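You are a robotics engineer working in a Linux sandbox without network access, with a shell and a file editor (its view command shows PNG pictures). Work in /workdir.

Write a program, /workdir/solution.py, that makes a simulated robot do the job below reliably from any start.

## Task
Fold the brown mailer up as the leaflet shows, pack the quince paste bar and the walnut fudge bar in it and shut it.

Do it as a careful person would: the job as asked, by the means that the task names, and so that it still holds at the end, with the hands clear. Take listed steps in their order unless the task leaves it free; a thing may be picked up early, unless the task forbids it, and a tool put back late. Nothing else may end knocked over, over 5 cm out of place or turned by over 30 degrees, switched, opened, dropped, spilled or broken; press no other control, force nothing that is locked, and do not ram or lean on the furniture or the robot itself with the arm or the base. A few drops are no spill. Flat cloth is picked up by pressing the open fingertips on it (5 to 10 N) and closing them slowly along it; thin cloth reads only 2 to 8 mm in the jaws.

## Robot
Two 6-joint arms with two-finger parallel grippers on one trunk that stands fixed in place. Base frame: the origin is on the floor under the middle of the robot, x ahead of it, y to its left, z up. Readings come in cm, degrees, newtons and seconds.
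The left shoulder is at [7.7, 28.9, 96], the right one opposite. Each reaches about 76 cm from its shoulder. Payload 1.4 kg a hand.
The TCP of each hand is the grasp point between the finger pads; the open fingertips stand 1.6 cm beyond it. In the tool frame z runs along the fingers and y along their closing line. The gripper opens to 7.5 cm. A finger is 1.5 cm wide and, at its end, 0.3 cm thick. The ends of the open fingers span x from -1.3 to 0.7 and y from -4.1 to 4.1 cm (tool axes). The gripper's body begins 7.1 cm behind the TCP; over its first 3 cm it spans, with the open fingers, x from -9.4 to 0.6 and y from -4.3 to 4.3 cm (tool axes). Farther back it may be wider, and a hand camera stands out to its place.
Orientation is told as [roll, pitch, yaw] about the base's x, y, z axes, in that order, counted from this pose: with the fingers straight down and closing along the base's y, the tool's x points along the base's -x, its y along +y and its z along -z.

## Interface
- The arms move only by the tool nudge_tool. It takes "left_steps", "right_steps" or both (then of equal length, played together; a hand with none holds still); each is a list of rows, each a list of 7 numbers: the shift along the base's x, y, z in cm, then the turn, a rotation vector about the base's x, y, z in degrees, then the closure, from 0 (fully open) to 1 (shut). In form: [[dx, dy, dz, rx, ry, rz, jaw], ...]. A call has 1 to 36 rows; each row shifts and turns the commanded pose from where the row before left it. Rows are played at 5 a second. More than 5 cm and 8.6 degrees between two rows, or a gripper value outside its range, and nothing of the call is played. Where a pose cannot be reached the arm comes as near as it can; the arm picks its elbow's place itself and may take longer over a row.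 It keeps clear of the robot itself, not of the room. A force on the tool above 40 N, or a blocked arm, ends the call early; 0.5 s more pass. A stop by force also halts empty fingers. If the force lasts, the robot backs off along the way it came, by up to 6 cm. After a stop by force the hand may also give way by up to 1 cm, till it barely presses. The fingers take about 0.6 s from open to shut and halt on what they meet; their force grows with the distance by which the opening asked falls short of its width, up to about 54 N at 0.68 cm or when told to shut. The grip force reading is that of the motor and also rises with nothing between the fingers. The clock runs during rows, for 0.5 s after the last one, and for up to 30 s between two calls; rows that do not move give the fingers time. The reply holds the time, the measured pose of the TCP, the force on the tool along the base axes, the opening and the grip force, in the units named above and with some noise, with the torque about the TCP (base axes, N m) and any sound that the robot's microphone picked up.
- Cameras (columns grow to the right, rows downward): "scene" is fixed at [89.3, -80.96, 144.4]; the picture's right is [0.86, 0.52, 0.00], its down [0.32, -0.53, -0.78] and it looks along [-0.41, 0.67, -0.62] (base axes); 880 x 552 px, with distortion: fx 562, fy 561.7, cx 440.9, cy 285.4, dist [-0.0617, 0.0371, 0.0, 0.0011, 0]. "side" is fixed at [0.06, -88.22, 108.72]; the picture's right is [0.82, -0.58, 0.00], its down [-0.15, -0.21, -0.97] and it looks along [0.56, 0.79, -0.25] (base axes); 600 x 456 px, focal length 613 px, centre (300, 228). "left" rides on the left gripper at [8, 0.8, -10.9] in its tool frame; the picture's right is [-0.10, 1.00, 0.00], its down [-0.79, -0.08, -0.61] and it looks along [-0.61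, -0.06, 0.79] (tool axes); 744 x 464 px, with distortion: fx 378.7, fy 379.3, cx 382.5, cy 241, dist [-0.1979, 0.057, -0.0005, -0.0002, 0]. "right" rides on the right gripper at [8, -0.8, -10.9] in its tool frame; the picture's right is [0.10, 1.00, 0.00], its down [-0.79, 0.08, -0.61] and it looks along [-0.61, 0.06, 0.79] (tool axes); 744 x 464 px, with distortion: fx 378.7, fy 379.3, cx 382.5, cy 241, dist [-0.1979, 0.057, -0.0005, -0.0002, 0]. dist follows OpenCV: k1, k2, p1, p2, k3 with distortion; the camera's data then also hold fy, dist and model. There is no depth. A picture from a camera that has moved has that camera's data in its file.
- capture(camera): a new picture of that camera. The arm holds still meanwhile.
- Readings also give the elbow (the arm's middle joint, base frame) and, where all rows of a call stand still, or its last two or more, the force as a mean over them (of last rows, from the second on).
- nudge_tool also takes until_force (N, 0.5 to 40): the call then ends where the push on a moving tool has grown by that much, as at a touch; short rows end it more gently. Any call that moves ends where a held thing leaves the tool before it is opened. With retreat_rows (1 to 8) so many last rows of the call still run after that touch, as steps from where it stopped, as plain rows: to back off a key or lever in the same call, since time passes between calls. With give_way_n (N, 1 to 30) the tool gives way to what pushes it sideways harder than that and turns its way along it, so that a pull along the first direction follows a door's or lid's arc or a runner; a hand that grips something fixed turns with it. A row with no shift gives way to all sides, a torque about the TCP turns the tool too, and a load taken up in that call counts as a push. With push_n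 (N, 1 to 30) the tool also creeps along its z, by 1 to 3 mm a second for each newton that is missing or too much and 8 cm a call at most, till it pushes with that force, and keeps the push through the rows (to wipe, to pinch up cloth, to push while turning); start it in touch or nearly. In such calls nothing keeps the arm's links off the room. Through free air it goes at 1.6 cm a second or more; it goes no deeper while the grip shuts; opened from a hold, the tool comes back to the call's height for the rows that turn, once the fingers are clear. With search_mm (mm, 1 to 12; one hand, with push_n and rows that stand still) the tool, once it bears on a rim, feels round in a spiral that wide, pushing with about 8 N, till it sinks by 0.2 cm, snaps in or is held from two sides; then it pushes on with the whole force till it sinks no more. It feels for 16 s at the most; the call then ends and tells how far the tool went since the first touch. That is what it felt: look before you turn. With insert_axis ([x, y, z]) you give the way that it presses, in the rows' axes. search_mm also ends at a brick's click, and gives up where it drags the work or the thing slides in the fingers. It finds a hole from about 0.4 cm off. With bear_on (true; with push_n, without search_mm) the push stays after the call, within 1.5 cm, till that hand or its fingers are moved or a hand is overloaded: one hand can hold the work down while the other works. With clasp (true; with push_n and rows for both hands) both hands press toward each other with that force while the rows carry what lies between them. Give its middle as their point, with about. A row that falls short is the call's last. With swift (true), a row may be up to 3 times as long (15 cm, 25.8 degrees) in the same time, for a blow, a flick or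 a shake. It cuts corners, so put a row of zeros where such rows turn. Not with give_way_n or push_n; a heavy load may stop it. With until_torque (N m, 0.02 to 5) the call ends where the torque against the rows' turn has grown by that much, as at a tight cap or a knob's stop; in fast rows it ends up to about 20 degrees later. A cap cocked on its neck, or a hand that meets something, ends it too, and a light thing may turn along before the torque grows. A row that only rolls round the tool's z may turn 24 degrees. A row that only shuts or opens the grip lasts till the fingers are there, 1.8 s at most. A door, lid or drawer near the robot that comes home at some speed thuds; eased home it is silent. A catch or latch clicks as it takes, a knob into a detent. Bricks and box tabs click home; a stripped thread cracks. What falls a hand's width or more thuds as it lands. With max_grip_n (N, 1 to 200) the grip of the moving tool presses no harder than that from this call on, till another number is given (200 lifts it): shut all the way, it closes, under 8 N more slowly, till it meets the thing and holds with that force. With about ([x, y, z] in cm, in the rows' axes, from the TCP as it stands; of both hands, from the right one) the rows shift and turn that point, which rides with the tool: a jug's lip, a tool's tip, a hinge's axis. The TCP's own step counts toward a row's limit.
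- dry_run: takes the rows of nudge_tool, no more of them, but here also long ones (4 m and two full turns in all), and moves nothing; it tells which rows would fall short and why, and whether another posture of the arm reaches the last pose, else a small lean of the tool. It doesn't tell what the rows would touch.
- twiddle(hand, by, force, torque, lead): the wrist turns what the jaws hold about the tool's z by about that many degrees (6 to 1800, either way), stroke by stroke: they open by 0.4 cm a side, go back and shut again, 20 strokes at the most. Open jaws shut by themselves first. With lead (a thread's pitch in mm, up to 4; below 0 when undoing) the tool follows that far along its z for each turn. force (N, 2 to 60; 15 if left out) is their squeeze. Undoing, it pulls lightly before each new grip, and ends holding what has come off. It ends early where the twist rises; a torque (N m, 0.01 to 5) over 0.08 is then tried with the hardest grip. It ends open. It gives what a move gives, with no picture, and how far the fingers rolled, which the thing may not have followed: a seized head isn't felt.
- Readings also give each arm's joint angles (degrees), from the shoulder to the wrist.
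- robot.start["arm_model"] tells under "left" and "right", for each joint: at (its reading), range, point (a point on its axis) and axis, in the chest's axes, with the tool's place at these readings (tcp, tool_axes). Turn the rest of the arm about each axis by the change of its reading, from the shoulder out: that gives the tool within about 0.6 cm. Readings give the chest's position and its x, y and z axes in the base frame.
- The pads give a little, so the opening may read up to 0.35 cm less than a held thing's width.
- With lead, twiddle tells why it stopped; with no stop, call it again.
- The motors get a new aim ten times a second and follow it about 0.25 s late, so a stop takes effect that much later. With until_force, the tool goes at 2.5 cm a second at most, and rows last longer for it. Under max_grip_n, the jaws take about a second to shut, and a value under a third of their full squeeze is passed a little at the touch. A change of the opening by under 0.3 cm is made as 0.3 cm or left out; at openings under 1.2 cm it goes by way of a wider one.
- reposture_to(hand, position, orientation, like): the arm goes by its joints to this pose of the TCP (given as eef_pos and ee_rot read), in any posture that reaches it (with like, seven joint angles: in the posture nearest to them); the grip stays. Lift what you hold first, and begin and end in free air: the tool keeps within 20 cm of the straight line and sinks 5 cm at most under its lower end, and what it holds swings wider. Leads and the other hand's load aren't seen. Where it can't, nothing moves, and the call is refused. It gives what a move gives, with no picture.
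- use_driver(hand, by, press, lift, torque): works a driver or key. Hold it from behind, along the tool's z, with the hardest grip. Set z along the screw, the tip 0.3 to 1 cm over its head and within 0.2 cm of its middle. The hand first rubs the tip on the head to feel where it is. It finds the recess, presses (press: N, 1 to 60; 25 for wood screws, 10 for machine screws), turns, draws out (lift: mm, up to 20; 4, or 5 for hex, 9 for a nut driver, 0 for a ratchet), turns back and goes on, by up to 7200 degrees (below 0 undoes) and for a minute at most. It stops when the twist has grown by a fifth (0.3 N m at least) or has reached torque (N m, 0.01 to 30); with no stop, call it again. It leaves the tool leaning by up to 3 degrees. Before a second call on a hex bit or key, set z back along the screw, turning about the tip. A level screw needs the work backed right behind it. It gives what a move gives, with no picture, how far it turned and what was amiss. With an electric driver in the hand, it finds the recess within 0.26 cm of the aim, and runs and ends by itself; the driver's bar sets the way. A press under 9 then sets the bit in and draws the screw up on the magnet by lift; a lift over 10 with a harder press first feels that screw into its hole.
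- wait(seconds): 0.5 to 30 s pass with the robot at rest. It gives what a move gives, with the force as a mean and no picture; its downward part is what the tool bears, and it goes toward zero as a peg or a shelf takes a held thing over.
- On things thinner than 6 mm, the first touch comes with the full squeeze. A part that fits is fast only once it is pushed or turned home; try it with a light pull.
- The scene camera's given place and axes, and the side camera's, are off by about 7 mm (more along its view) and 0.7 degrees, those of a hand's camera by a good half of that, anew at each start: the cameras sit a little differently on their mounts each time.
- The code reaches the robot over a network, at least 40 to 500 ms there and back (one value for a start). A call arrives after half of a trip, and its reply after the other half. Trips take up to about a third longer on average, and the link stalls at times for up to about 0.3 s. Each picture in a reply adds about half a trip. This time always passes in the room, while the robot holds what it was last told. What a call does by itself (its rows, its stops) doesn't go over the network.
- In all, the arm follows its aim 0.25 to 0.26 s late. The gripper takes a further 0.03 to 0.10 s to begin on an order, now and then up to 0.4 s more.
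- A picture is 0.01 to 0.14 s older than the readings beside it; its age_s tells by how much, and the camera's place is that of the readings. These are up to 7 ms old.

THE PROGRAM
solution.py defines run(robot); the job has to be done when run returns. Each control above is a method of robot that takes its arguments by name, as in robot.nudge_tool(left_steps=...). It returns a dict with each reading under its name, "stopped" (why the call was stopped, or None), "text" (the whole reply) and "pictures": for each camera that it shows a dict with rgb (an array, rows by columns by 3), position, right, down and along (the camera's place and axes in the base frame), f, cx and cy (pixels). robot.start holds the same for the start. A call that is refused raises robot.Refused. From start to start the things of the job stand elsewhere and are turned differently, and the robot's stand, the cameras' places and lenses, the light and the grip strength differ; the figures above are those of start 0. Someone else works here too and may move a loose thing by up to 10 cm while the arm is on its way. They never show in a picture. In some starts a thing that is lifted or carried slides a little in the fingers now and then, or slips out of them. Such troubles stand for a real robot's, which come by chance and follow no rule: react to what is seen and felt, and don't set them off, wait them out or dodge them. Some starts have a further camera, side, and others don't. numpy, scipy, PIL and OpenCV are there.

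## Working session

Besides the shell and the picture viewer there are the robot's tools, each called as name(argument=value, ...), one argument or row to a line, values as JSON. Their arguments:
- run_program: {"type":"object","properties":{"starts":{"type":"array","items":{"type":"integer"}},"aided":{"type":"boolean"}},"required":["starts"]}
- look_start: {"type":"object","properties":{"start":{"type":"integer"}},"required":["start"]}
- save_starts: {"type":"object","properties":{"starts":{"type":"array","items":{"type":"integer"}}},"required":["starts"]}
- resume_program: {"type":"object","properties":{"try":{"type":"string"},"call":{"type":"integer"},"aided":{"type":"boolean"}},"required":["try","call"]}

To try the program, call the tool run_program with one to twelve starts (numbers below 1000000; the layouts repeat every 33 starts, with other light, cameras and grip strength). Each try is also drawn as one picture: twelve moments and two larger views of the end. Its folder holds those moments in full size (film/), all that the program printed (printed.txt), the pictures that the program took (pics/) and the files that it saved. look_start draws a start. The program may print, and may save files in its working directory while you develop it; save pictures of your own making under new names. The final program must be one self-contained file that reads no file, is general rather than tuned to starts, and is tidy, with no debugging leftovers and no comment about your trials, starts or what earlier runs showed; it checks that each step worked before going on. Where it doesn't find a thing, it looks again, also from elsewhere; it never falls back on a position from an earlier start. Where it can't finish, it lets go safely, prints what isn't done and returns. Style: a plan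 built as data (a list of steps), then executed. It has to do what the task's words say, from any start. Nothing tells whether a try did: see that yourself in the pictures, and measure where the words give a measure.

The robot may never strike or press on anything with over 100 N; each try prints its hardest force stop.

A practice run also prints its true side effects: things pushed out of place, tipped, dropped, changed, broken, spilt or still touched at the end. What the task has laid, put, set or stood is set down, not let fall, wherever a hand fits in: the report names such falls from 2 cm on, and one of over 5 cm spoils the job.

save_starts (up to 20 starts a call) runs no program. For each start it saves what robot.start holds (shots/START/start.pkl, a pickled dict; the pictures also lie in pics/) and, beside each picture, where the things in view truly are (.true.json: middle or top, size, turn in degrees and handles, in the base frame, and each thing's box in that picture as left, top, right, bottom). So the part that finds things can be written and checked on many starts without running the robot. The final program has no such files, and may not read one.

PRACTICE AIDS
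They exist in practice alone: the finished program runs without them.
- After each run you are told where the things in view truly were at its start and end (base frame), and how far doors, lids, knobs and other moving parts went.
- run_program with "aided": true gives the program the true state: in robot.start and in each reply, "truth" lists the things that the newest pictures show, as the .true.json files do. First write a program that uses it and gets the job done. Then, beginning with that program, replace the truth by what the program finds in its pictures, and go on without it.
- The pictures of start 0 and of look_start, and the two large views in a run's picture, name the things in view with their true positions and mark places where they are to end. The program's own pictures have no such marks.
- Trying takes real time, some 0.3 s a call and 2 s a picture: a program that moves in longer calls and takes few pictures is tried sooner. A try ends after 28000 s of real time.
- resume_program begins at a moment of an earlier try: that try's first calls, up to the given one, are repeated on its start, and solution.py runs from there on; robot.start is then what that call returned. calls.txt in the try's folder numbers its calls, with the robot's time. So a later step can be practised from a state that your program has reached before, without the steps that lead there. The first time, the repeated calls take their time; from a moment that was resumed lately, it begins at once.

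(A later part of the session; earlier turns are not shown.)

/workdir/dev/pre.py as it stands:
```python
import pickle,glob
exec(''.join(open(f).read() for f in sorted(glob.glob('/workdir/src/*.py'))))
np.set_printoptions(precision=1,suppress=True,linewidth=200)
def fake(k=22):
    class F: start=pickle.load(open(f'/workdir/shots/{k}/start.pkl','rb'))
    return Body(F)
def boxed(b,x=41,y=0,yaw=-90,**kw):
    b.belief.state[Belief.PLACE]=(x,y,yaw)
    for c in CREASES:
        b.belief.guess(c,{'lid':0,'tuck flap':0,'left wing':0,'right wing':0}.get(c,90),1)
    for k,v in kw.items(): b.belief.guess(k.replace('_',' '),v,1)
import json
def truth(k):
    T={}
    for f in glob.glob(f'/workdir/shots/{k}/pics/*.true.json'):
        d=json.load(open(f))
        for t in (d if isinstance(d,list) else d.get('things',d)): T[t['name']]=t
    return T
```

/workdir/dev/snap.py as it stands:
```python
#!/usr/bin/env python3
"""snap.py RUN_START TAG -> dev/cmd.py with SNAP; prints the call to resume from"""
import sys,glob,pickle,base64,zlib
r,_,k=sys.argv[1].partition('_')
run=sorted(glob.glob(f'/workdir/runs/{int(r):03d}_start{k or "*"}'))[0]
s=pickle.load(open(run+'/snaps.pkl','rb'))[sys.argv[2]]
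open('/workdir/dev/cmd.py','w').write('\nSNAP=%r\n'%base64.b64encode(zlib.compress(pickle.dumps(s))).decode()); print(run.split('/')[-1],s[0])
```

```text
truly, at the start (base frame, cm): brown mailer middle [40.1, -8.1, 74.1], turned -126.0 degrees; quince paste bar middle [44.4, 33.7, 74.9], turned -155.0 degrees; brown mailer inside top [40.4, -8.3, 74.3], turned -126.0 degrees; walnut fudge bar middle [43.7, -36.1, 74.8], turned -166.0 degrees; brown mailer right outer wall middle [32.8, -18.1, 74.1], turned to -0.0 degrees (shut 90.0, open 0.0); brown mailer right wall top middle [30.8, -20.8, 74.1], turned to 0.0 degrees (shut 90.0, open 0.0); brown mailer right back ear middle [40.2, -22.4, 74.1], turned to 0.0 degrees (shut 90.0, open 0.0); brown mailer right inner wall middle [28.8, -23.5, 74.1], turned to 0.0 degrees (shut 90.0, open 0.0); brown mailer left front ear middle [40.0, 6.2, 74.1], turned to -0.0 degrees (shut 90.0, open 0.0); brown mailer right front ear middle [26.4, -12.3, 74.1], turned to -0.0 degrees (shut 90.0, open 0.0); brown mailer front wall middle [33.1, -2.9, 74.1], turned to 0.0 degrees (shut 90.0, open 0.0); brown mailer back wall middle [47.1, -13.3, 74.1], turned to -0.0 degrees (shut 90.0, open 0.0); brown mailer right lid wing middle [47.9, -26.8, 74.1], turned to 0.0 degrees (shut 90.0, open 0.0); brown mailer left outer wall middle [47.5, 1.9, 74.1], turned to -0.0 degrees (shut 90.0, open 0.0); brown mailer left wall top middle [49.5, 4.6, 74.1], turned to 0.0 degrees (shut 90.0, open 0.0); brown mailer lid middle [54.0, -18.3, 74.1], turned to -0.0 degrees (shut 90.0, open 0.0)
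truly, at the end (base frame, cm): brown mailer middle [39.5, -0.5, 74.1], turned -83.0 degrees; quince paste bar middle [39.9, -0.4, 75.2], turned 95.0 degrees; brown mailer inside top [39.9, -0.5, 74.3], turned -83.0 degrees; walnut fudge bar middle [39.3, -1.1, 77.0], turned -84.0 degrees; brown mailer left wall top middle [38.3, 8.4, 80.2], turned to 93.1 degrees (shut 90.0, open 0.0); brown mailer right wall top middle [40.6, -9.5, 80.2], turned to 93.3 degrees (shut 90.0, open 0.0); brown mailer left front ear middle [35.2, 8.0, 77.1], turned to 89.5 degrees (shut 90.0, open 0.0); brown mailer left outer wall middle [38.3, 8.7, 77.2], turned to 89.6 degrees (shut 90.0, open 0.0); brown mailer left lid wing middle [38.5, 7.6, 77.8], turned to 89.0 degrees (shut 90.0, open 0.0); brown mailer right front ear middle [37.5, -9.9, 77.1], turned to 89.5 degrees (shut 90.0, open 0.0); brown mailer left inner wall middle [38.4, 8.0, 77.2], turned to 86.2 degrees (shut 90.0, open 0.0); brown mailer left back ear middle [41.4, 8.8, 77.0], turned to 89.5 degrees (shut 90.0, open 0.0); brown mailer right outer wall middle [40.7, -9.8, 77.2], turned to 89.6 degrees (shut 90.0, open 0.0); brown mailer right lid wing middle [40.6, -8.7, 77.8], turned to 89.0 degrees (shut 90.0, open 0.0); brown mailer right inner wall middle [40.6, -9.1, 77.2], turned to 86.0 degrees (shut 90.0, open 0.0); brown mailer right back ear middle [43.7, -9.1, 77.0], turned to 89.5 degrees (shut 90.0, open 0.0)
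truly, parts that move: brown mailer right outer wall turns from 90 (shut) to 0 (open) degrees: -0 at the start, -0 to 90.5 on the way, 89.6 at the end; brown mailer right wall top turns from 90 (shut) to 0 (open) degrees: 0 at the start, -1.5 to 96.1 on the way, 93.3 at the end; brown mailer right back ear turns from 90 (shut) to 0 (open) degrees: 0 at the start, -25.6 to 146.9 on the way, 89.5 at the end; brown mailer right inner wall turns from 90 (shut) to 0 (open) degrees: 0 at the start, 0 to 110.1 on the way, 86 at the end; brown mailer left front ear turns from 90 (shut) to 0 (open) degrees: -0 at the start, -25.4 to 154.5 on the way, 89.5 at the end; brown mailer right front ear turns from 90 (shut) to 0 (open) degrees: -0 at the start, -25.4 to 156.1 on the way, 89.5 at the end; brown mailer front wall turns from 90 (shut) to 0 (open) degrees: 0 at the start, 0 to 147.3 on the way, 89.3 at the end; brown mailer back wall turns from 90 (shut) to 0 (open) degrees: -0 at the start, -0 to 147 on the way, 90.9 at the end
pack the walnut fudge bar: the walnut fudge bar had to be drawn nearer first
pack the walnut fudge bar: the walnut fudge bar had to be drawn nearer first
The mailer is folded, packed and shut.

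start 105: the program ran to its end; ended at 1008 s after 523 calls; force stops 0; side effects: none; picture: runs/081_start105/film.png
truly, at the start (base frame, cm): brown mailer middle [45.6, -14.6, 74.1], turned -125.0 degrees; quince paste bar middle [42.2, 16.8, 74.9], turned 4.0 degrees; brown mailer inside top [45.9, -14.9, 74.3], turned -125.0 degrees; walnut fudge bar middle [43.2, -37.0, 74.8], turned 7.0 degrees; brown mailer front wall middle [38.5, -9.6, 74.1], turned to 0.0 degrees (shut 90.0, open 0.0); brown mailer left front ear middle [45.3, -0.3, 74.1], turned to -0.0 degrees (shut 90.0, open 0.0); neck gasket middle [37.6, -76.0, 74.3], turned -90.0 degrees; brown mailer right front ear middle [32.0, -19.0, 74.1], turned to -0.0 degrees (shut 90.0, open 0.0); brown mailer left outer wall middle [52.8, -4.5, 74.1], turned to -0.0 degrees (shut 90.0, open 0.0); brown mailer left wall top middle [54.7, -1.8, 74.1], turned to 0.0 degrees (shut 90.0, open 0.0); neck collar middle [37.6, -85.0, 74.4], turned -90.0 degrees; brown mailer right inner wall middle [34.6, -30.2, 74.1], turned to 0.0 degrees (shut 90.0, open 0.0); brown mailer left inner wall middle [56.7, 1.0, 74.1], turned to 0.0 degrees (shut 90.0, open 0.0); riser tube middle [57.6, -76.0, 83.6], turned -90.0 degrees; brown mailer right outer wall middle [38.4, -24.7, 74.1], turned to -0.0 degrees (shut 90.0, open 0.0); brown mailer right wall top middle [36.5, -27.5, 74.1], turned to 0.0 degrees (shut 90.0, open 0.0)
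truly, at the end (base frame, cm): brown mailer middle [39.6, -0.5, 74.1], turned -83.0 degrees; quince paste bar middle [40.0, -0.7, 75.2], turned -86.0 degrees; brown mailer inside top [40.0, -0.4, 74.3], turned -83.0 degrees; walnut fudge bar middle [39.4, -1.2, 77.0], turned 96.0 degrees; brown mailer left wall top middle [38.5, 8.5, 80.2], turned to 92.9 degrees (shut 90.0, open 0.0); brown mailer right wall top middle [40.6, -9.5, 80.2], turned to 93.0 degrees (shut 90.0, open 0.0); brown mailer left front ear middle [35.4, 8.1, 77.1], turned to 89.5 degrees (shut 90.0, open 0.0); brown mailer right front ear middle [37.5, -9.8, 77.1], turned to 89.5 degrees (shut 90.0, open 0.0); brown mailer left outer wall middle [38.5, 8.8, 77.2], turned to 89.6 degrees (shut 90.0, open 0.0); brown mailer left lid wing middle [38.7, 7.7, 77.8], turned to 89.3 degrees (shut 90.0, open 0.0); brown mailer left inner wall middle [38.6, 8.1, 77.2], turned to 86.4 degrees (shut 90.0, open 0.0); brown mailer right outer wall middle [40.7, -9.8, 77.2], turned to 89.6 degrees (shut 90.0, open 0.0); brown mailer right lid wing middle [40.6, -8.7, 77.8], turned to 89.0 degrees (shut 90.0, open 0.0); brown mailer right inner wall middle [40.6, -9.1, 77.2], turned to 86.3 degrees (shut 90.0, open 0.0); brown mailer left back ear middle [41.6, 8.8, 77.0], turned to 89.5 degrees (shut 90.0, open 0.0); brown mailer right back ear middle [43.7, -9.1, 77.0], turned to 89.5 degrees (shut 90.0, open 0.0)
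truly, parts that move: brown mailer front wall turns from 90 (shut) to 0 (open) degrees: 0 at the start, 0 to 144.9 on the way, 89.3 at the end; brown mailer left front ear turns from 90 (shut) to 0 (open) degrees: -0 at the start, -19 to 151.5 on the way, 89.5 at the end; brown mailer right front ear turns from 90 (shut) to 0 (open) degrees: -0 at the start, -19 to 155.1 on the way, 89.5 at the end; brown mailer left outer wall turns from 90 (shut) to 0 (open) degrees: -0 at the start, -0 to 90.4 on the way, 89.6 at the end; brown mailer left wall top turns from 90 (shut) to 0 (open) degrees: 0 at the start, 0 to 99.6 on the way, 92.9 at the end; brown mailer right inner wall turns from 90 (shut) to 0 (open) degrees: 0 at the start, 0 to 110.2 on the way, 86.3 at the end; brown mailer left inner wall turns from 90 (shut) to 0 (open) degrees: 0 at the start, -0.1 to 106.7 on the way, 86.4 at the end; brown mailer right outer wall turns from 90 (shut) to 0 (open) degrees: -0 at the start, -0 to 90.6 on the way, 89.6 at the end
The mailer is folded, packed and shut.

start 107: the program ran to its end; ended at 1059 s after 520 calls; force stops 0; side effects: none; picture: runs/081_start107/film.png
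truly, at the start (base frame, cm): brown mailer middle [49.9, -20.4, 74.1], turned 150.0 degrees; quince paste bar middle [48.0, 17.8, 74.9], turned 82.0 degrees; brown mailer inside top [49.7, -20.7, 74.3], turned 150.0 degrees; walnut fudge bar middle [55.3, -56.3, 74.8], turned -24.0 degrees; brown mailer tuck flap middle [37.2, -42.4, 74.1], turned to -0.0 degrees (shut 90.0, open 0.0); brown mailer right lid wing middle [32.2, -30.1, 74.1], turned to 0.0 degrees (shut 90.0, open 0.0); brown mailer lid middle [41.3, -35.3, 74.1], turned to -0.0 degrees (shut 90.0, open 0.0); brown mailer left lid wing middle [50.3, -40.6, 74.1], turned to 0.0 degrees (shut 90.0, open 0.0); brown mailer right back ear middle [35.7, -22.0, 74.1], turned to 0.0 degrees (shut 90.0, open 0.0); brown mailer back wall middle [45.5, -27.9, 74.1], turned to -0.0 degrees (shut 90.0, open 0.0); neck gasket middle [42.6, -81.0, 74.3], turned -90.0 degrees
truly, at the end (base frame, cm): brown mailer middle [39.8, 0.9, 74.1], turned -83.0 degrees; quince paste bar middle [40.2, 0.7, 75.2], turned 94.0 degrees; brown mailer inside top [40.2, 0.9, 74.3], turned -83.0 degrees; walnut fudge bar middle [39.5, 0.4, 77.0], turned 96.0 degrees; brown mailer left wall top middle [38.8, 9.8, 80.2], turned to 93.2 degrees (shut 90.0, open 0.0); brown mailer right wall top middle [40.9, -8.1, 80.2], turned to 92.9 degrees (shut 90.0, open 0.0); brown mailer left front ear middle [35.6, 9.5, 77.1], turned to 89.5 degrees (shut 90.0, open 0.0); brown mailer left outer wall middle [38.7, 10.2, 77.2], turned to 89.6 degrees (shut 90.0, open 0.0); brown mailer left lid wing middle [38.9, 9.1, 77.8], turned to 89.0 degrees (shut 90.0, open 0.0); brown mailer left inner wall middle [38.8, 9.5, 77.2], turned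 to 86.2 degrees (shut 90.0, open 0.0); brown mailer right front ear middle [37.8, -8.4, 77.1], turned to 89.5 degrees (shut 90.0, open 0.0); brown mailer left back ear middle [41.8, 10.2, 77.0], turned to 89.5 degrees (shut 90.0, open 0.0); brown mailer right outer wall middle [41.0, -8.4, 77.2], turned to 89.6 degrees (shut 90.0, open 0.0); brown mailer right lid wing middle [40.9, -7.3, 77.8], turned to 89.0 degrees (shut 90.0, open 0.0); brown mailer right inner wall middle [40.9, -7.7, 77.2], turned to 86.4 degrees (shut 90.0, open 0.0); brown mailer right back ear middle [44.0, -7.7, 77.0], turned to 89.5 degrees (shut 90.0, open 0.0)
truly, parts that move: brown mailer tuck flap turns from 90 (shut) to 0 (open) degrees: -0 at the start, -0 to 109.2 on the way, 88.1 at the end; brown mailer right lid wing turns from 90 (shut) to 0 (open) degrees: 0 at the start, 0 to 151.1 on the way, 89 at the end; brown mailer lid turns from 90 (shut) to 0 (open) degrees: -0 at the start, -22 to 91.5 on the way, 91.5 at the end; brown mailer left lid wing turns from 90 (shut) to 0 (open) degrees: 0 at the start, 0 to 149.4 on the way, 89 at the end; brown mailer right back ear turns from 90 (shut) to 0 (open) degrees: 0 at the start, -37.1 to 153.8 on the way, 89.5 at the end; brown mailer back wall turns from 90 (shut) to 0 (open) degrees: -0 at the start, -0 to 150.7 on the way, 90.9 at the end; brown mailer right outer wall turns from 90 (shut) to 0 (open) degrees: -0 at the start, -0 to 90.4 on the way, 89.6 at the end; brown mailer right wall top turns from 90 (shut) to 0 (open) degrees: -0 at the start, -0 to 98.1 on the way, 92.9 at the end
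The mailer is folded, packed and shut.

start 109: the program ran to its end; ended at 1121 s after 559 calls; force stops 0; side effects: none; picture: runs/081_start109/film.png
truly, at the start (base frame, cm): brown mailer middle [40.8, 0.0, 74.1], turned -73.0 degrees; quince paste bar middle [38.3, 33.8, 74.9], turned 62.0 degrees; brown mailer inside top [41.2, 0.1, 74.3], turned -73.0 degrees; walnut fudge bar middle [66.5, -21.2, 74.8], turned -69.0 degrees; brown mailer left inner wall middle [35.1, 18.2, 74.1], turned to 0.0 degrees (shut 90.0, open 0.0); brown mailer left wall top middle [36.1, 15.1, 74.1], turned to 0.0 degrees (shut 90.0, open 0.0); brown mailer left outer wall middle [37.1, 11.8, 74.1], turned to -0.0 degrees (shut 90.0, open 0.0); brown mailer left back ear middle [45.5, 13.5, 74.1], turned to 0.0 degrees (shut 90.0, open 0.0); brown mailer left front ear middle [29.2, 8.4, 74.1], turned to -0.0 degrees (shut 90.0, open 0.0); brown mailer left lid wing middle [54.2, 15.2, 74.1], turned to 0.0 degrees (shut 90.0, open 0.0); brown mailer back wall middle [49.1, 2.6, 74.1], turned to -0.0 degrees (shut 90.0, open 0.0); brown mailer front wall middle [32.5, -2.6, 74.1], turned to 0.0 degrees (shut 90.0, open 0.0); brown mailer lid middle [57.2, 5.2, 74.1], turned to -0.0 degrees (shut 90.0, open 0.0); neck gasket middle [37.6, -66.0, 74.3], turned -90.0 degrees; brown mailer tuck flap middle [65.0, 7.6, 74.1], turned to -0.0 degrees (shut 90.0, open 0.0); brown mailer right outer wall middle [44.5, -11.8, 74.1], turned to -0.0 degrees (shut 90.0, open 0.0)
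truly, at the end (base frame, cm): brown mailer middle [41.6, -0.4, 74.1], turned -101.0 degrees; quince paste bar middle [41.5, -1.3, 75.2], turned -97.0 degrees; brown mailer inside top [42.0, -0.4, 74.3], turned -101.0 degrees; walnut fudge bar middle [42.6, 1.3, 77.0], turned 81.0 degrees; brown mailer right wall top middle [40.0, -9.2, 80.2], turned to 93.2 degrees (shut 90.0, open 0.0); brown mailer left wall top middle [43.3, 8.5, 80.2], turned to 91.5 degrees (shut 90.0, open 0.0); brown mailer right front ear middle [36.8, -8.6, 77.1], turned to 89.5 degrees (shut 90.0, open 0.0); brown mailer right outer wall middle [39.9, -9.6, 77.2], turned to 89.6 degrees (shut 90.0, open 0.0); brown mailer right lid wing middle [40.2, -8.5, 77.8], turned to 89.3 degrees (shut 90.0, open 0.0); brown mailer right inner wall middle [40.0, -8.9, 77.2], turned to 86.1 degrees (shut 90.0, open 0.0); brown mailer left front ear middle [40.1, 9.1, 77.1], turned to 89.5 degrees (shut 90.0, open 0.0); brown mailer right back ear middle [43.0, -9.8, 77.0], turned to 89.5 degrees (shut 90.0, open 0.0); brown mailer left outer wall middle [43.3, 8.8, 77.2], turned to 89.6 degrees (shut 90.0, open 0.0); brown mailer left lid wing middle [43.2, 7.7, 77.8], turned to 89.0 degrees (shut 90.0, open 0.0); brown mailer left inner wall middle [43.2, 8.1, 77.2], turned to 87.8 degrees (shut 90.0, open 0.0); brown mailer left back ear middle [46.3, 7.9, 77.0], turned to 89.5 degrees (shut 90.0, open 0.0)
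truly, parts that move: brown mailer left inner wall turns from 90 (shut) to 0 (open) degrees: 0 at the start, 0 to 106 on the way, 87.8 at the end; brown mailer left wall top turns from 90 (shut) to 0 (open) degrees: 0 at the start, -1.5 to 98.5 on the way, 91.5 at the end; brown mailer left outer wall turns from 90 (shut) to 0 (open) degrees: -0 at the start, -0 to 90.4 on the way, 89.6 at the end; brown mailer left back ear turns from 90 (shut) to 0 (open) degrees: 0 at the start, -26.5 to 149.3 on the way, 89.5 at the end; brown mailer left front ear turns from 90 (shut) to 0 (open) degrees: -0 at the start, -20.5 to 156.7 on the way, 89.5 at the end; brown mailer left lid wing turns from 90 (shut) to 0 (open) degrees: 0 at the start, -1.4 to 151.1 on the way, 89 at the end; brown mailer back wall turns from 90 (shut) to 0 (open) degrees: -0 at the start, -0 to 147.4 on the way, 90.9 at the end; brown mailer front wall turns from 90 (shut) to 0 (open) degrees: 0 at the start, 0 to 145.4 on the way, 89.3 at the end
clear the walnut fudge bar out of the way: the walnut fudge bar had to be drawn nearer first
lay the blank crosswise: the right hand has strayed from its way
The mailer is folded, packed and shut.
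```

View /workdir/runs/081_start122/film.png

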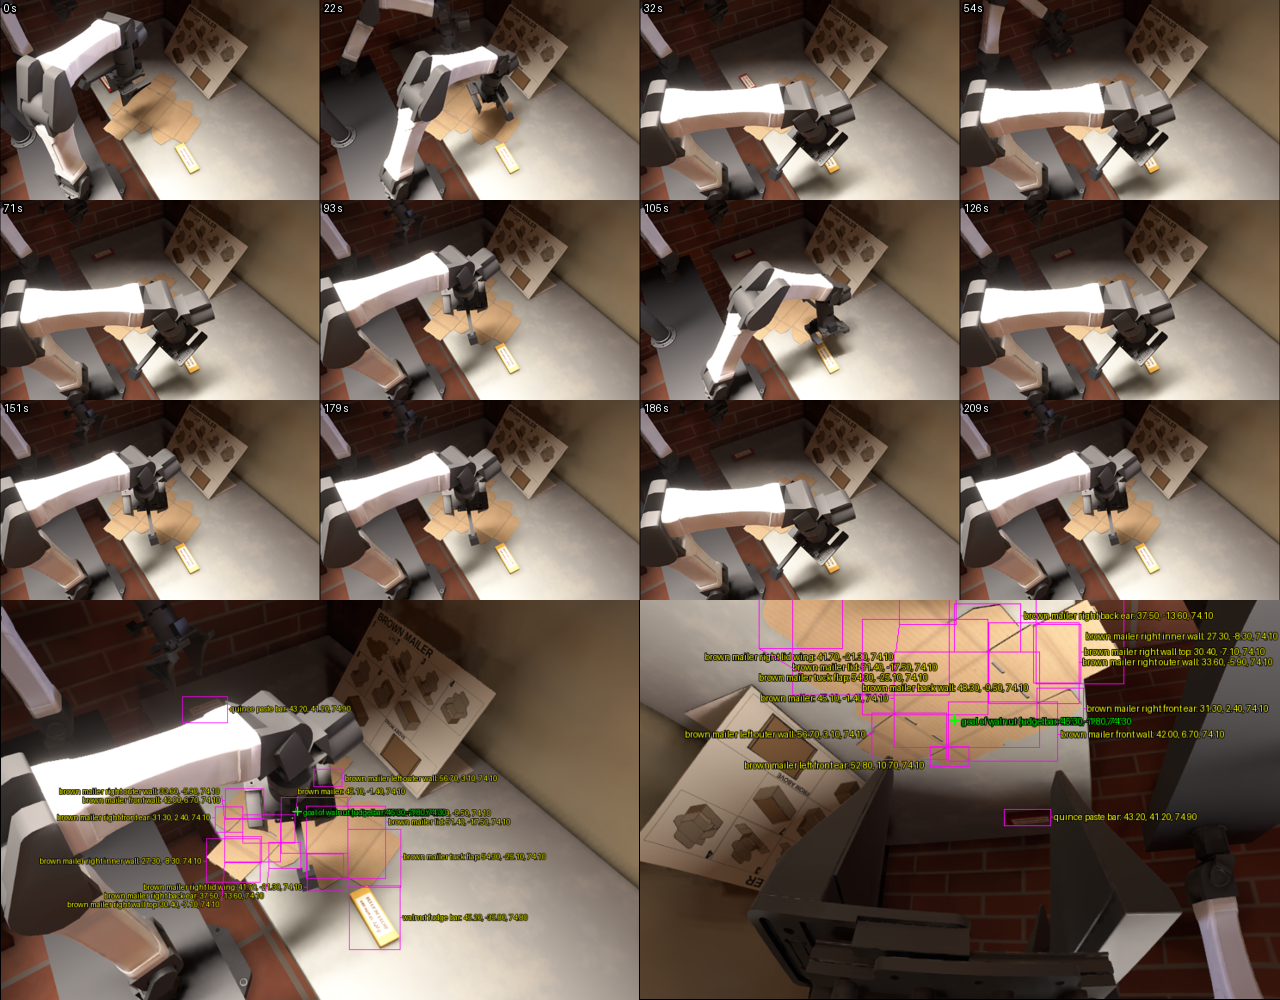

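View /workdir/runs/081_start109/film.png

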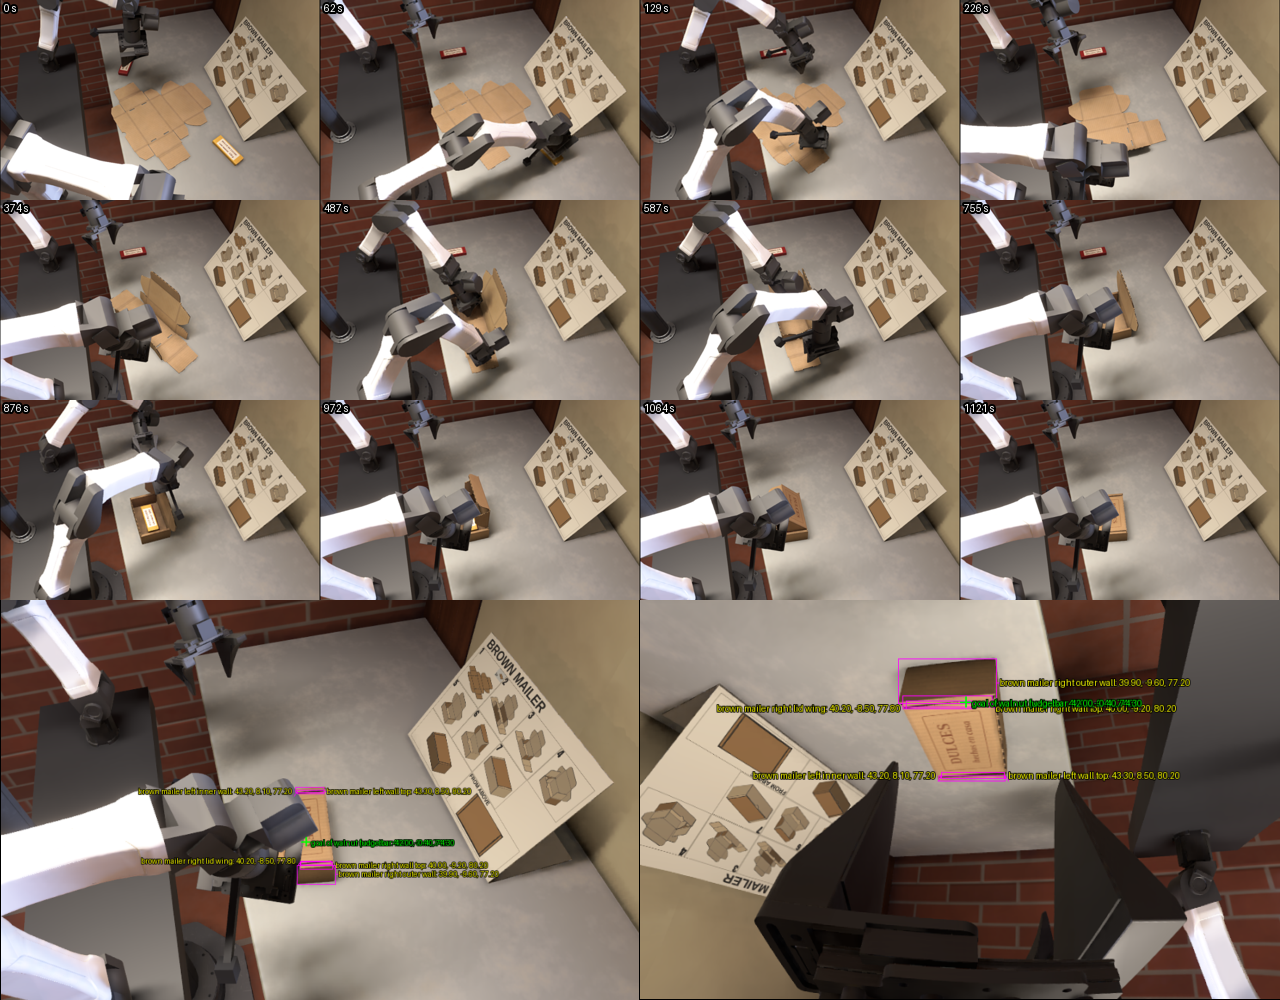

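```bash
cd /workdir; cat src/65_bars.py; ls runs/081_start122 runs/081_start122/pics | head -120
```

```text
# ---------------------------------------------------------------- handling the bars

BAR_GRIP = 5
TABLE_GRID = np.moveaxis(np.mgrid[18:76:0.2, -66:60:0.2, TABLE:TABLE + 1][..., 0], 0, -1)
WORK_WIDTH = 37         # the folding needs the table clear this far to either side


@dataclass(frozen=True)
class Bar:
    """A kind of bar: its wrapper's colour, its size, and the height at which it is to lie in the box."""
    name: str
    colour: str
    size: tuple
    shelf: float

    def sightings(self, picture):
        """The patches of its colour that have its size: for each how poor the view is, and the place (x, y, yaw)."""
        plane = TABLE_GRID + UP * 0.62 * self.size[2]
        coloured = sample(picture.likeness(self.colour), picture.project(plane)) > 0.5
        count, patches = cv2.connectedComponents(cv2.dilate(coloured.astype(np.uint8), np.ones((13, 13), np.uint8)))
        for patch in range(1, count):
            points = plane[coloured & (patches == patch)]
            middle, sides, yaw = cv2.minAreaRect(points[:, :2].astype(np.float32))
            yaw += 90 * (sides[1] > sides[0])
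            sight = turn(-UP * yaw) @ (picture.place[:3, 3] - (*middle, points[0, 2]))
            expected = self.size[:2] + self.size[2] * abs(sight[:2] / sight[2])
            whole = len(points) > 350 and points[:, 0].min() > plane[0, 0, 0]
            if whole and (abs(np.sort(sides)[::-1] - expected) < (1.8, 1.2)).all():
                place = vec(*middle, yaw)
                cut = sample(picture.hidden, picture.project(self.rim(place) + points[0] * UP), 1).any()
                yield np.linalg.norm(sight) + 100 * cut, place

    def find(self, pictures):
        """Its place on the table as the best view shows it, or None."""
        found = [sighting for picture in pictures for sighting in self.sightings(picture)]
        return min(found, key=lambda sighting: sighting[0])[1] if found else None

    def lies_in(self, picture, box):
        """Whether a picture shows both its ends on its shelf in the box, and other colours beside it."""
        ends, beside = (block(along, across, [1]) * self.size + self.shelf * UP for along, across in (
            ((-0.45, -0.39, 0.39, 0.45), (-0.3, 0, 0.3)), (np.linspace(-0.4, 0.4, 5), (-0.75, 0.75))))
        views = [(picture, picture.likeness(self.colour), ends, beside)]
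        return search(views, box, (2.5, 2.5, 30), (0.5, 0.5, 6), 1)[1] > 0.65

    def rim(self, place):
        corners = block(np.linspace(-0.5, 0.5, 7), (-0.5, 0.5), [0]) * self.size
        return carry(pose(level(place), turn(UP * place)), corners)


QUINCE = Bar("quince paste bar", "red", (13.0, 4.6, 1.9), BOARD)
FUDGE = Bar("walnut fudge bar", "yellow", (12.5, 4.4, 1.7), BOARD + QUINCE.size[2])


def find_bar(body, bar):
    """Look for a bar on the table in the last pictures, and then from other places."""
    body.bars[bar] = bar.find(body.pictures)
    for y, side in ((36, 170), (20, 150), (46, 185)):
        if body.bars[bar] is None:
            body.travel({hand: viewpoint(vec(50, -s * y, TABLE), bearing(-s * side), 44, 50)
                         for hand, s in SIDE.items()}, rest=1)
            pictures = [body.picture(camera) for camera in ("scene",) + HANDS]
            body.bars[bar] = bar.find(pictures)
    if body.bars[bar] is None:
        raise Trouble(f"the {bar.name} is not to be seen")
    return body.bars[bar]


def bar_grips(body, hand, place, leans):
    """The ways to hold a bar across its middle that a hand reaches; the tool leans toward one end of it."""
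    middle, end = vec(*place[:2], TABLE + 0.55), bearing(place[2])
    end = end * np.sign(end @ homeward(body, hand, middle))
    grips = [Aim(middle, leaning(lean, side * end, side * end), 0) for lean in leans for side in (1, -1)]
    return [grip for grip in grips if body.reaches({hand: [over_bar(grip), grip]}, margin=5)]


def over_bar(grip):
    """The aim from which the hand's camera sees the whole of a bar that it is about to take."""
    return grip.moved(9 * UP + 2 * grip.axes[:, 0] - 12 * level(grip.axes[:, 2]))


def rake(body, hand, place):
    """Hook both fingertips behind a bar that lies out of reach and draw it nearer."""
    middle = vec(*place[:2], TABLE + 0.6)
    home, across = homeward(body, hand, middle), bearing(place[2] + 90)
    way = unit(home + 0.5 * across * np.sign(across @ home))
    beyond = -(4.2 + 6 * abs(bearing(place[2]) @ way)) * way
    hook = Aim(middle, leaning(48, way, way), 0.3)
    body.travel({hand: hook.moved(7 * UP + 4 * way)})
    body.move({hand: [hook.moved(beyond + 3 * UP), hook.moved(beyond)]}, pace=1.5)
    body.move({hand: hook.moved(9 * way, 1.5 * way)}, pace=1)
    ease_off(body, {hand: 7 * UP - 2 * way})


def apart(first, second):
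    """How far two places of a bar are from each other, its turn included."""
    return np.linalg.norm([*(first - second)[:2], wrap(2 * (first - second)[2]) / 20])


def take_bar(body, bar, leans):
    """Go to a bar, looking twice more on the way, grip it lightly and lift it just off the table. Gives the hand."""
    place = find_bar(body, bar)
    hand = hand_toward(place)
    if not bar_grips(body, hand, place, leans):
        rake(body, hand, place)
        raise Trouble(f"the {bar.name} had to be drawn nearer first")
    for _ in range(4):
        grips = bar_grips(body, hand, place, leans)
        if not grips:
            break
        body.travel({hand: over_bar(grips[0])}, rest=1)
        aimed, place = place, bar.find([body.picture(hand)])
        if place is None:
            break
        if apart(place, aimed) < 2.5:
            tool = turn(UP * wrap(2 * (place - aimed)[2]) / 2) @ grips[0].axes
            grip = Aim(vec(*place[:2], grips[0].point[2]), tool, 0)
            body.move({hand: grip.moved(3.5 * UP)}, rest=1)
            last = bar.find([body.picture(hand)])
            if last is not None and apart(last, place) < 1.2:
                body.move({hand: grip}, pace=1.2)
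                body.move({hand: replace(grip, jaw=1)}, rest=9, max_grip_n=BAR_GRIP)
                body.move({hand: replace(grip.moved(1.6 * UP), jaw=1)}, pace=1)
                body.bars[bar] = None
                still_held(body, hand, bar)
                return hand
    raise Trouble(f"the {bar.name} has been moved")


def still_held(body, hand, bar):
    if abs(body.arms[hand].opening - bar.size[1]) > 0.6:
        raise Trouble(f"the {bar.name} is not in the jaws")


def set_bar_down(body, hand, bar, aim):
    """Lower a held bar till it rests, open the jaws a little and draw them out."""
    still_held(body, hand, bar)
    body.move({hand: [aim.moved(1.3 * UP), aim.moved(-0.2 * UP)]}, pace=1.2, rest=1)
    free = replace(aim, jaw=closure(bar.size[1] + 0.9))
    body.move({hand: free}, rest=3)
    body.move({hand: [free.moved(2.5 * UP), free.moved(9 * UP)]}, pace=1.5)


def room_around(body, bar, place):
    """How far a bar at this place lies from the blank's way to where it is folded, and from the room for folding."""
    rim = bar.rim(place)
    card = np.vstack([panel.rim[::3] for panel in PANELS.values()])
    swept = np.vstack([carry(pose(level(there), turn(UP * there)), card)
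                       for there in np.linspace(body.belief.place, crosswise(body), 9)])
    return min(np.linalg.norm(rim[:, None] - swept, axis=2).min() - 1, abs(rim[:, 1]).min() - WORK_WIDTH)


def out_of_the_way(body, bar):
    place = body.bars.get(bar)
    if place is None or room_around(body, bar, place) < -0.5:
        return False
    return bool(bar_grips(body, hand_toward(place), place, [20]))


def clear_bar(body, bar):
    """Put a bar aside where it is clear of the folding, unless it lies so already."""
    find_bar(body, bar)
    if out_of_the_way(body, bar):
        return
    hand = take_bar(body, bar, (20, 30, 5, -10))
    held = body.arms[hand].aim
    spots = [vec(x, -SIDE[hand] * y, 0) for y in (42, 45, 48) for x in (43, 47)]
    spot = max(spots, key=lambda place: min(room_around(body, bar, place), 2))
    heading = np.degrees(np.arctan2(held.axes[1, 0], held.axes[0, 0]))
    aside = Aim(vec(*spot[:2], TABLE + 0.55), turn(UP * wrap(180 - heading)) @ held.axes, 1)
    body.travel({hand: aside.moved(1.3 * UP)}, pace=2)
    set_bar_down(body, hand, bar, aside)
    body.bars[bar] = spot


def seen_in_box(body, bar, hand):
    """Look down into the box for a bar."""
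    body.travel({hand: viewpoint(body.at(0, -3, 2), body.way(SIDE[hand] * 0.95, -0.3, 0), 28, 62)}, rest=1)
    if bar.lies_in(body.picture(hand), body.belief.place):
        body.done.add(bar)
    return bar in body.done


def pack_bar(body, bar):
    """Lay a bar lengthwise in the middle of the box, on whatever lies there already."""
    if body.bars[bar] is None:
        if seen_in_box(body, bar, "left"):
            return
        stand_back(body)
    hand = take_bar(body, bar, [20])

    def holding(u, v, z):
        out = body.way(SIDE[hand], 0, 0)
        return Aim(body.at(SIDE[hand] * u, v, z), turn(body.way(11, 0, 0)) @ leaning(20, out, out), 1)

    body.travel({hand: holding(22, -3, 2.5), OTHER[hand]: watching(body, OTHER[hand], *VIEWS[0])}, pace=2)
    body.look(OTHER[hand])
    still_held(body, hand, bar)
    body.move({hand: [holding(20, -1.5, 8.5), holding(0, -1.5, 8.5)]}, pace=2)
    still_held(body, hand, bar)
    body.move({hand: holding(0, -0.6, 6)}, pace=1)
    set_bar_down(body, hand, bar, holding(0, -0.2, bar.shelf + 0.55))
    body.move({hand: body.arms[hand].aim.moved(body.way(SIDE[hand] * 3, -2, 4))})
    seen_in_box(body, bar, hand)
runs/081_start122:
calls.txt
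film
film.png
pics
printed.txt
solution.py

runs/081_start122/pics:
000_left.json
000_left.png
000_right.json
000_right.png
000_scene.json
000_scene.png
000_side.json
000_side.png
002_scene.json
002_scene.png
003_left.json
003_left.png
004_right.json
004_right.png
007_left.json
007_left.png
008_right.json
008_right.png
010_left.json
010_left.png
011_right.json
011_right.png
014_left.json
014_left.png
015_right.json
015_right.png
018_left.json
018_left.png
019_right.json
019_right.png
021_left.json
021_left.png
022_right.json
022_right.png
025_scene.json
025_scene.png
026_left.json
026_left.png
027_right.json
027_right.png
029_scene.json
029_scene.png
030_left.json
030_left.png
031_right.json
031_right.png
033_scene.json
033_scene.png
034_left.json
034_left.png
035_right.json
035_right.png
037_left.json
037_left.png
040_left.json
040_left.png
052_scene.json
052_scene.png
053_left.json
053_left.png
054_right.json
054_right.png
056_scene.json
056_scene.png
057_left.json
057_left.png
058_right.json
058_right.png
060_scene.json
060_scene.png
061_left.json
061_left.png
062_right.json
062_right.png
065_right.json
065_right.png
075_scene.json
075_scene.png
076_left.json
076_left.png
077_right.json
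077_right.png
079_scene.json
079_scene.png
080_left.json
080_left.png
081_right.json
081_right.png
083_scene.json
083_scene.png
084_left.json
084_left.png
085_right.json
085_right.png
088_right.json
088_right.png
098_scene.json
098_scene.png
099_left.json
099_left.png
100_right.json
100_right.png
102_scene.json
102_scene.png
103_left.json
103_left.png
104_right.json
104_right.png
106_scene.json
106_scene.png
107_left.json
```

```bash
cd /workdir; cat src/40_sight.py | sed -n 1,140p; cat dev/pic.py | head -40; python3 dev/pic.py 081_122 '062_right,065_right,088_right,060_scene' 2 640 2>&1 | tail -2; sed -n 58,80p runs/081_start122/calls.txt | cut -c1-200
```

```text
# ---------------------------------------------------------------- seeing

# How a colour differs from the table's: the rise of its warmth, and the rise and fall of its greenness.
COLOURS = {"brown": ((0, 0.4), (-0.15, -0.09, 0.09, 0.15)),
           "red": ((0.3, 0.6), (-3, -2, -0.3, -0.2)),
           "yellow": ((0.3, 0.55), (0.07, 0.12, 2, 3))}


class Picture:
    """A picture with its camera's lens and place, what the arms hide in it, and its colours."""

    def __init__(self, camera, shot, belief):
        self.camera = camera
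        self.reading = pose(shot["position"], squared(np.stack([shot["right"], shot["down"], shot["along"]], 1)))
        if camera in HANDS:
            self.arm = copy(belief.arms[camera])
            self.reading = self.arm.flex @ self.reading
        self.focal = vec(shot["f"], shot.get("fy", shot["f"]))
        self.centre = vec(shot["cx"], shot["cy"])
        self.dist = np.asarray(shot.get("dist", np.zeros(5)), float)
        self.smooth = cv2.GaussianBlur(shot["rgb"].astype(np.float32), (0, 0), 0.8)
        self.place = belief.camera_place(self, belief.state)
        self.hidden = self.covered([part for arm in belief.arms.values() for part in arm.parts(arm.name != camera)], 13)
        colour, brightness = self.table_colour()
        red, green, blue = np.moveaxis(np.log(self.smooth / colour + 0.02), -1, 0)
        self.warmth, self.greenness = red - blue, green - (red + blue) / 2
        # Deep shadows are lit by the card beside them and take on its colour.
        dark = cv2.dilate((self.smooth.mean(2) < brightness / 4).astype(np.uint8), np.ones((3, 3), np.uint8))
        self.card = np.where(dark, np.nan, self.likeness("brown"))
        self.shade = np.where(self.hidden, np.nan, np.log(self.smooth.sum(2) + 30))

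    def project(self, points, place=None):
        place = self.place if place is None else place
        seen = (points - place[:3, 3]) @ place[:3, :3]
        flat = np.clip(seen[..., :2] / np.maximum(seen[..., 2:], 0.5), -3, 3)
        x, y = flat[..., 0], flat[..., 1]
        k1, k2, p1, p2 = self.dist[:4]
        r2 = np.minimum(x * x + y * y, 3)
        radial = 1 + k1 * r2 + k2 * r2 * r2
        return np.stack([x * radial + 2 * p1 * x * y + p2 * (r2 + 2 * x * x),
                         y * radial + p1 * (r2 + 2 * y * y) + 2 * p2 * x * y], -1) * self.focal + self.centre

    def covered(self, solids, margin=1):
        """The pixels behind convex solids, each given by points on it."""
        mask = np.zeros(self.smooth.shape[:2], np.uint8)
        for points in solids:
            points = points[(points - self.place[:3, 3]) @ self.place[:3, 2] > 2]
            if len(points) > 2:
                fill(mask, cv2.convexHull(self.project(points).astype(np.float32)))
        return cv2.dilate(mask, np.ones((margin, margin), np.uint8))

    def outline(self, poses):
        """The pixels behind the mailer."""
        mask = np.zeros(self.smooth.shape[:2], np.uint8)
        for name, face in product(PANELS, (-1, 1)):
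            fill(mask, self.project(carry(poses[name], PANELS[name].rim + UP * face * BOARD / 2)))
        return mask

    def table_colour(self):
        pixels = self.project(np.mgrid[22:66:1.5, -55:55:1.5, TABLE:TABLE + 1].reshape(3, -1).T)
        pixels = pixels[sample(self.hidden, pixels, 1) == 0].astype(int)
        colours = self.smooth[pixels[:, 1], pixels[:, 0]] + 1
        warmth = np.log(colours[:, 0] / colours[:, 2])
        plain = (abs(warmth) < 0.33) & (colours.mean(1) > 50) & (colours.max(1) < 250)
        if plain.sum() < 10:
            return vec(150, 150, 150), 0
        grey = colours[plain & (warmth < np.percentile(warmth[plain], 20) + 0.1)]
        return np.median(grey / grey.mean(1, keepdims=True), 0) * 150, np.median(grey)

    def likeness(self, colour):
        """How much each pixel has this colour, from 0 to 1; not a number where the arms hide it."""
        warm, green = COLOURS[colour]
        like = np.interp(self.warmth, warm, (0, 1)) * np.interp(self.greenness, green, (0, 1, 1, 0))
        return np.where(self.hidden, np.nan, like).astype(np.float32)


def sample(image, pixels, outside=0.0, order=1):
    return map_coordinates(image, [pixels[..., 1], pixels[..., 0]], order=order, cval=outside, output=np.float32)


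def search(views, middle, span, steps, rounds):
    """The place (x, y, yaw) at which a thing best matches its colour, and how well, from 0 to 1.

    Each view is a picture, its likeness to the colour, points that should have the colour and points that should not.
    """
    def match(places):
        total, seen = np.zeros((2, len(places))), np.zeros((2, len(places)))
        spin, shift = np.exp(1j * np.radians(places[:, 2:])), places[:, :1] + 1j * places[:, 1:2]
        for picture, like, *groups in views:
            for i, points in enumerate(groups):
                flat = (points[:, 0] + 1j * points[:, 1]) * spin + shift
                world = np.stack([flat.real, flat.imag, np.broadcast_to(TABLE + points[:, 2], flat.shape)], -1)
                values = sample(like, picture.project(world), np.nan, 0)
                total[i] += np.nansum(values - 0.5, 1) / len(points)
                seen[i] += np.isfinite(values).mean(1)
        return total[0] / (seen[0] + 0.15) - total[1] / (seen[1] + 0.15)

    def grid(span, steps):
        return np.array(list(product(*[step * np.arange(-(half // step), half // step + 1)
                                       for half, step in zip(span, steps)])))

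    places, steps = middle + grid(span, steps), vec(*steps)
    for _ in range(rounds):
        scores = np.concatenate([match(part) for part in np.array_split(places, 1 + len(places) // 2000)])
        order, steps = np.argsort(-scores), steps / 2
        best = places[order[0]], scores[order[0]]
        places = np.unique((places[order[:12], None] + grid(steps * 1.01, steps)).reshape(-1, 3), axis=0)
    return best


class Belief:
    """What is known, and how well, of the arms' flaws, the scene camera, the mailer's place and its creases."""
    FLAWS = {"left": slice(0, 18), "right": slice(18, 36)}
    SCENE, PLACE, ANGLES = slice(36, 42), slice(42, 45), slice(45, 61)
    JITTER = {"left": slice(61, 67), "right": slice(67, 73), "scene": slice(73, 79)}

    def __init__(self, arms):
        self.arms = arms
        spread = np.r_[FLAW_SPREAD, FLAW_SPREAD, [0.8] * 6, [2, 2, 3], [0.2] * len(CREASES), [0.1] * 18]
        self.state, self.doubt = np.zeros(len(spread)), np.diag(spread ** 2)
        self.jitter = 1.0
        self.loose = []             # the creases that may have moved unnoticed

    @property
    def place(self):
        return self.state[self.PLACE]

    def index(self, crease):
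        return self.ANGLES.start + CREASES.index(crease)

    def angle(self, crease):
        return self.state[self.index(crease)]

    def spread(self, crease):
        return self.doubt[self.index(crease), self.index(crease)] ** 0.5

    def poses(self, state=None):
        state = self.state if state is None else state
#!/usr/bin/env python3
"""pic.py RUN_START pattern[,pattern] [cols] [width] -> view/s.jpg (patterns: names in pics/ or film/)"""
import sys,glob,cv2,numpy as np,os
r,k=sys.argv[1].split('_'); run=f'/workdir/runs/{int(r):03d}_start{k}'
fs=[f for p in sys.argv[2].split(',') for f in sorted(glob.glob(f'{run}/pics/{p}*.png') if not p.startswith('f') else glob.glob(f'{run}/film/{p[1:]}*.png'))]
cols=int(sys.argv[3]) if len(sys.argv)>3 else 2; W=int(sys.argv[4]) if len(sys.argv)>4 else 700; H=int(W*.627); ims=[]
for f in fs:
    im=cv2.imread(f); s=min(W/im.shape[1],H/im.shape[0]); im=cv2.resize(im,None,fx=s,fy=s,interpolation=cv2.INTER_AREA)[:H,:W]
    c=np.zeros((H,W,3),np.uint8); c[:im.shape[0],:im.shape[1]]=im; cv2.putText(c,os.path.basename(f)[:-4],(5,18),0,.55,(0,255,0),2); ims.append(c)
while len(ims)%cols: ims.append(ims[0]*0)
cv2.imwrite('/workdir/view/s.jpg',np.vstack([np.hstack(ims[i:i+cols]) for i in range(0,len(ims),cols)]),[1,88]); print(len(fs))
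4
58 79.4 s nudge_tool
59 81.1 s nudge_tool
60 83.0 s nudge_tool
61 84.6 s nudge_tool
62 86.5 s nudge_tool
63 92.7 s nudge_tool
64 92.8 s capture
65 93.1 s capture
66 93.3 s capture
67 96.6 s nudge_tool
68 96.8 s capture
69 97.1 s capture
70 97.3 s capture
71 99.5 s nudge_tool
72 99.6 s capture
73 99.9 s capture
74 100.2 s capture
75 104.9 s nudge_tool
76 105.1 s capture
77 106.7 s nudge_tool
78 108.2 s nudge_tool
79 109.8 s nudge_tool
80 111.9 s nudge_tool
```

View /workdir/view/s.jpg

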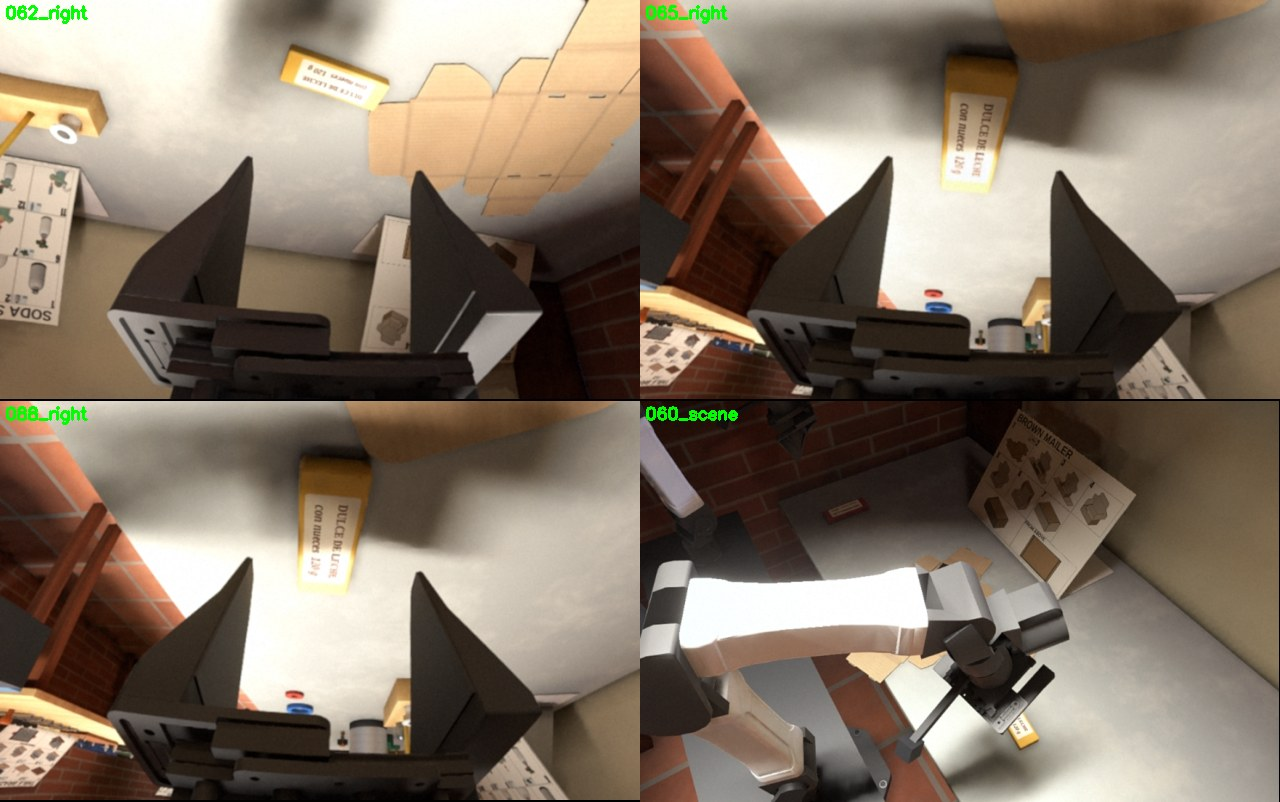

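```bash
cd /workdir; sed -n 40,60p runs/081_start122/calls.txt | cut -c1-200; cat dev/ld.py | head -60; cat dev/go.sh
```

```text
40 55.8 s nudge_tool
41 58.1 s nudge_tool
42 60.4 s nudge_tool
43 63.9 s nudge_tool
44 64.0 s capture
45 64.4 s capture
46 64.7 s capture
47 67.8 s nudge_tool
48 68.0 s capture
49 68.3 s capture
50 68.6 s capture
51 70.7 s nudge_tool
52 70.9 s capture
53 71.2 s capture
54 71.4 s capture
55 76.2 s nudge_tool
56 76.4 s capture
57 78.0 s nudge_tool
58 79.4 s nudge_tool
59 81.1 s nudge_tool
60 83.0 s nudge_tool
exec(open('/workdir/dev/pre.py').read())
from scipy.spatial import cKDTree
def load(run,tag):
    r,k=run.split('_'); b=fake(int(k)); d=pickle.loads(pickle.load(open(f'/workdir/runs/{int(r):03d}_start{k}/snaps.pkl','rb'))[tag][2])
    for h,a in d.pop('arms').items():
        a['aim']=Aim(**a['aim']); vars(b.arms[h]).update(a)
    vars(b.belief).update(d['belief']); b.depth=d['depth']; b.log=[]; return b
def cmd_points(a):
    q=copy(a); q.joints=a.asked; q.reading=a.command; q.flaws=0*a.flaws; return q.parts(True)
def gap(b):
    L,R=(cmd_points(b.arms[h]) for h in HANDS)
    return min((cKDTree(p).query(q)[0].min(),i,j) for i,p in enumerate(L) for j,q in enumerate(R))
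def play(b,arms,commands,**o):
    for a,(c,j) in zip(arms,commands[-1]):
        a.command=a.chain(c)[0]; a.asked=c; a.jaw=j; a.joints=a.goal; a.reading=a.chain(a.goal)[0]; a.opening=7.5*(1-j)
    b.log.append((gap(b),max(np.linalg.norm(a.command[:3,3]-a.reading[:3,3]) for a in b.arms.values())))
Body.play=play; Body.wait=lambda b,s:None
class Stop(Exception): pass
def look(b,*a,**k): raise Stop
Body.look=look
#!/bin/bash
# go.sh [RUN TAG] : build the shadow version of solution.py (dev/x.py is appended)
cd /workdir
if [ -z "$1" ]; then echo > dev/cmd.py; else python3 dev/snap.py $1 $2 || exit; fi
touch dev/x.py; dev/mk.sh src/*.py dev/h.py dev/cmd.py dev/x.py
```

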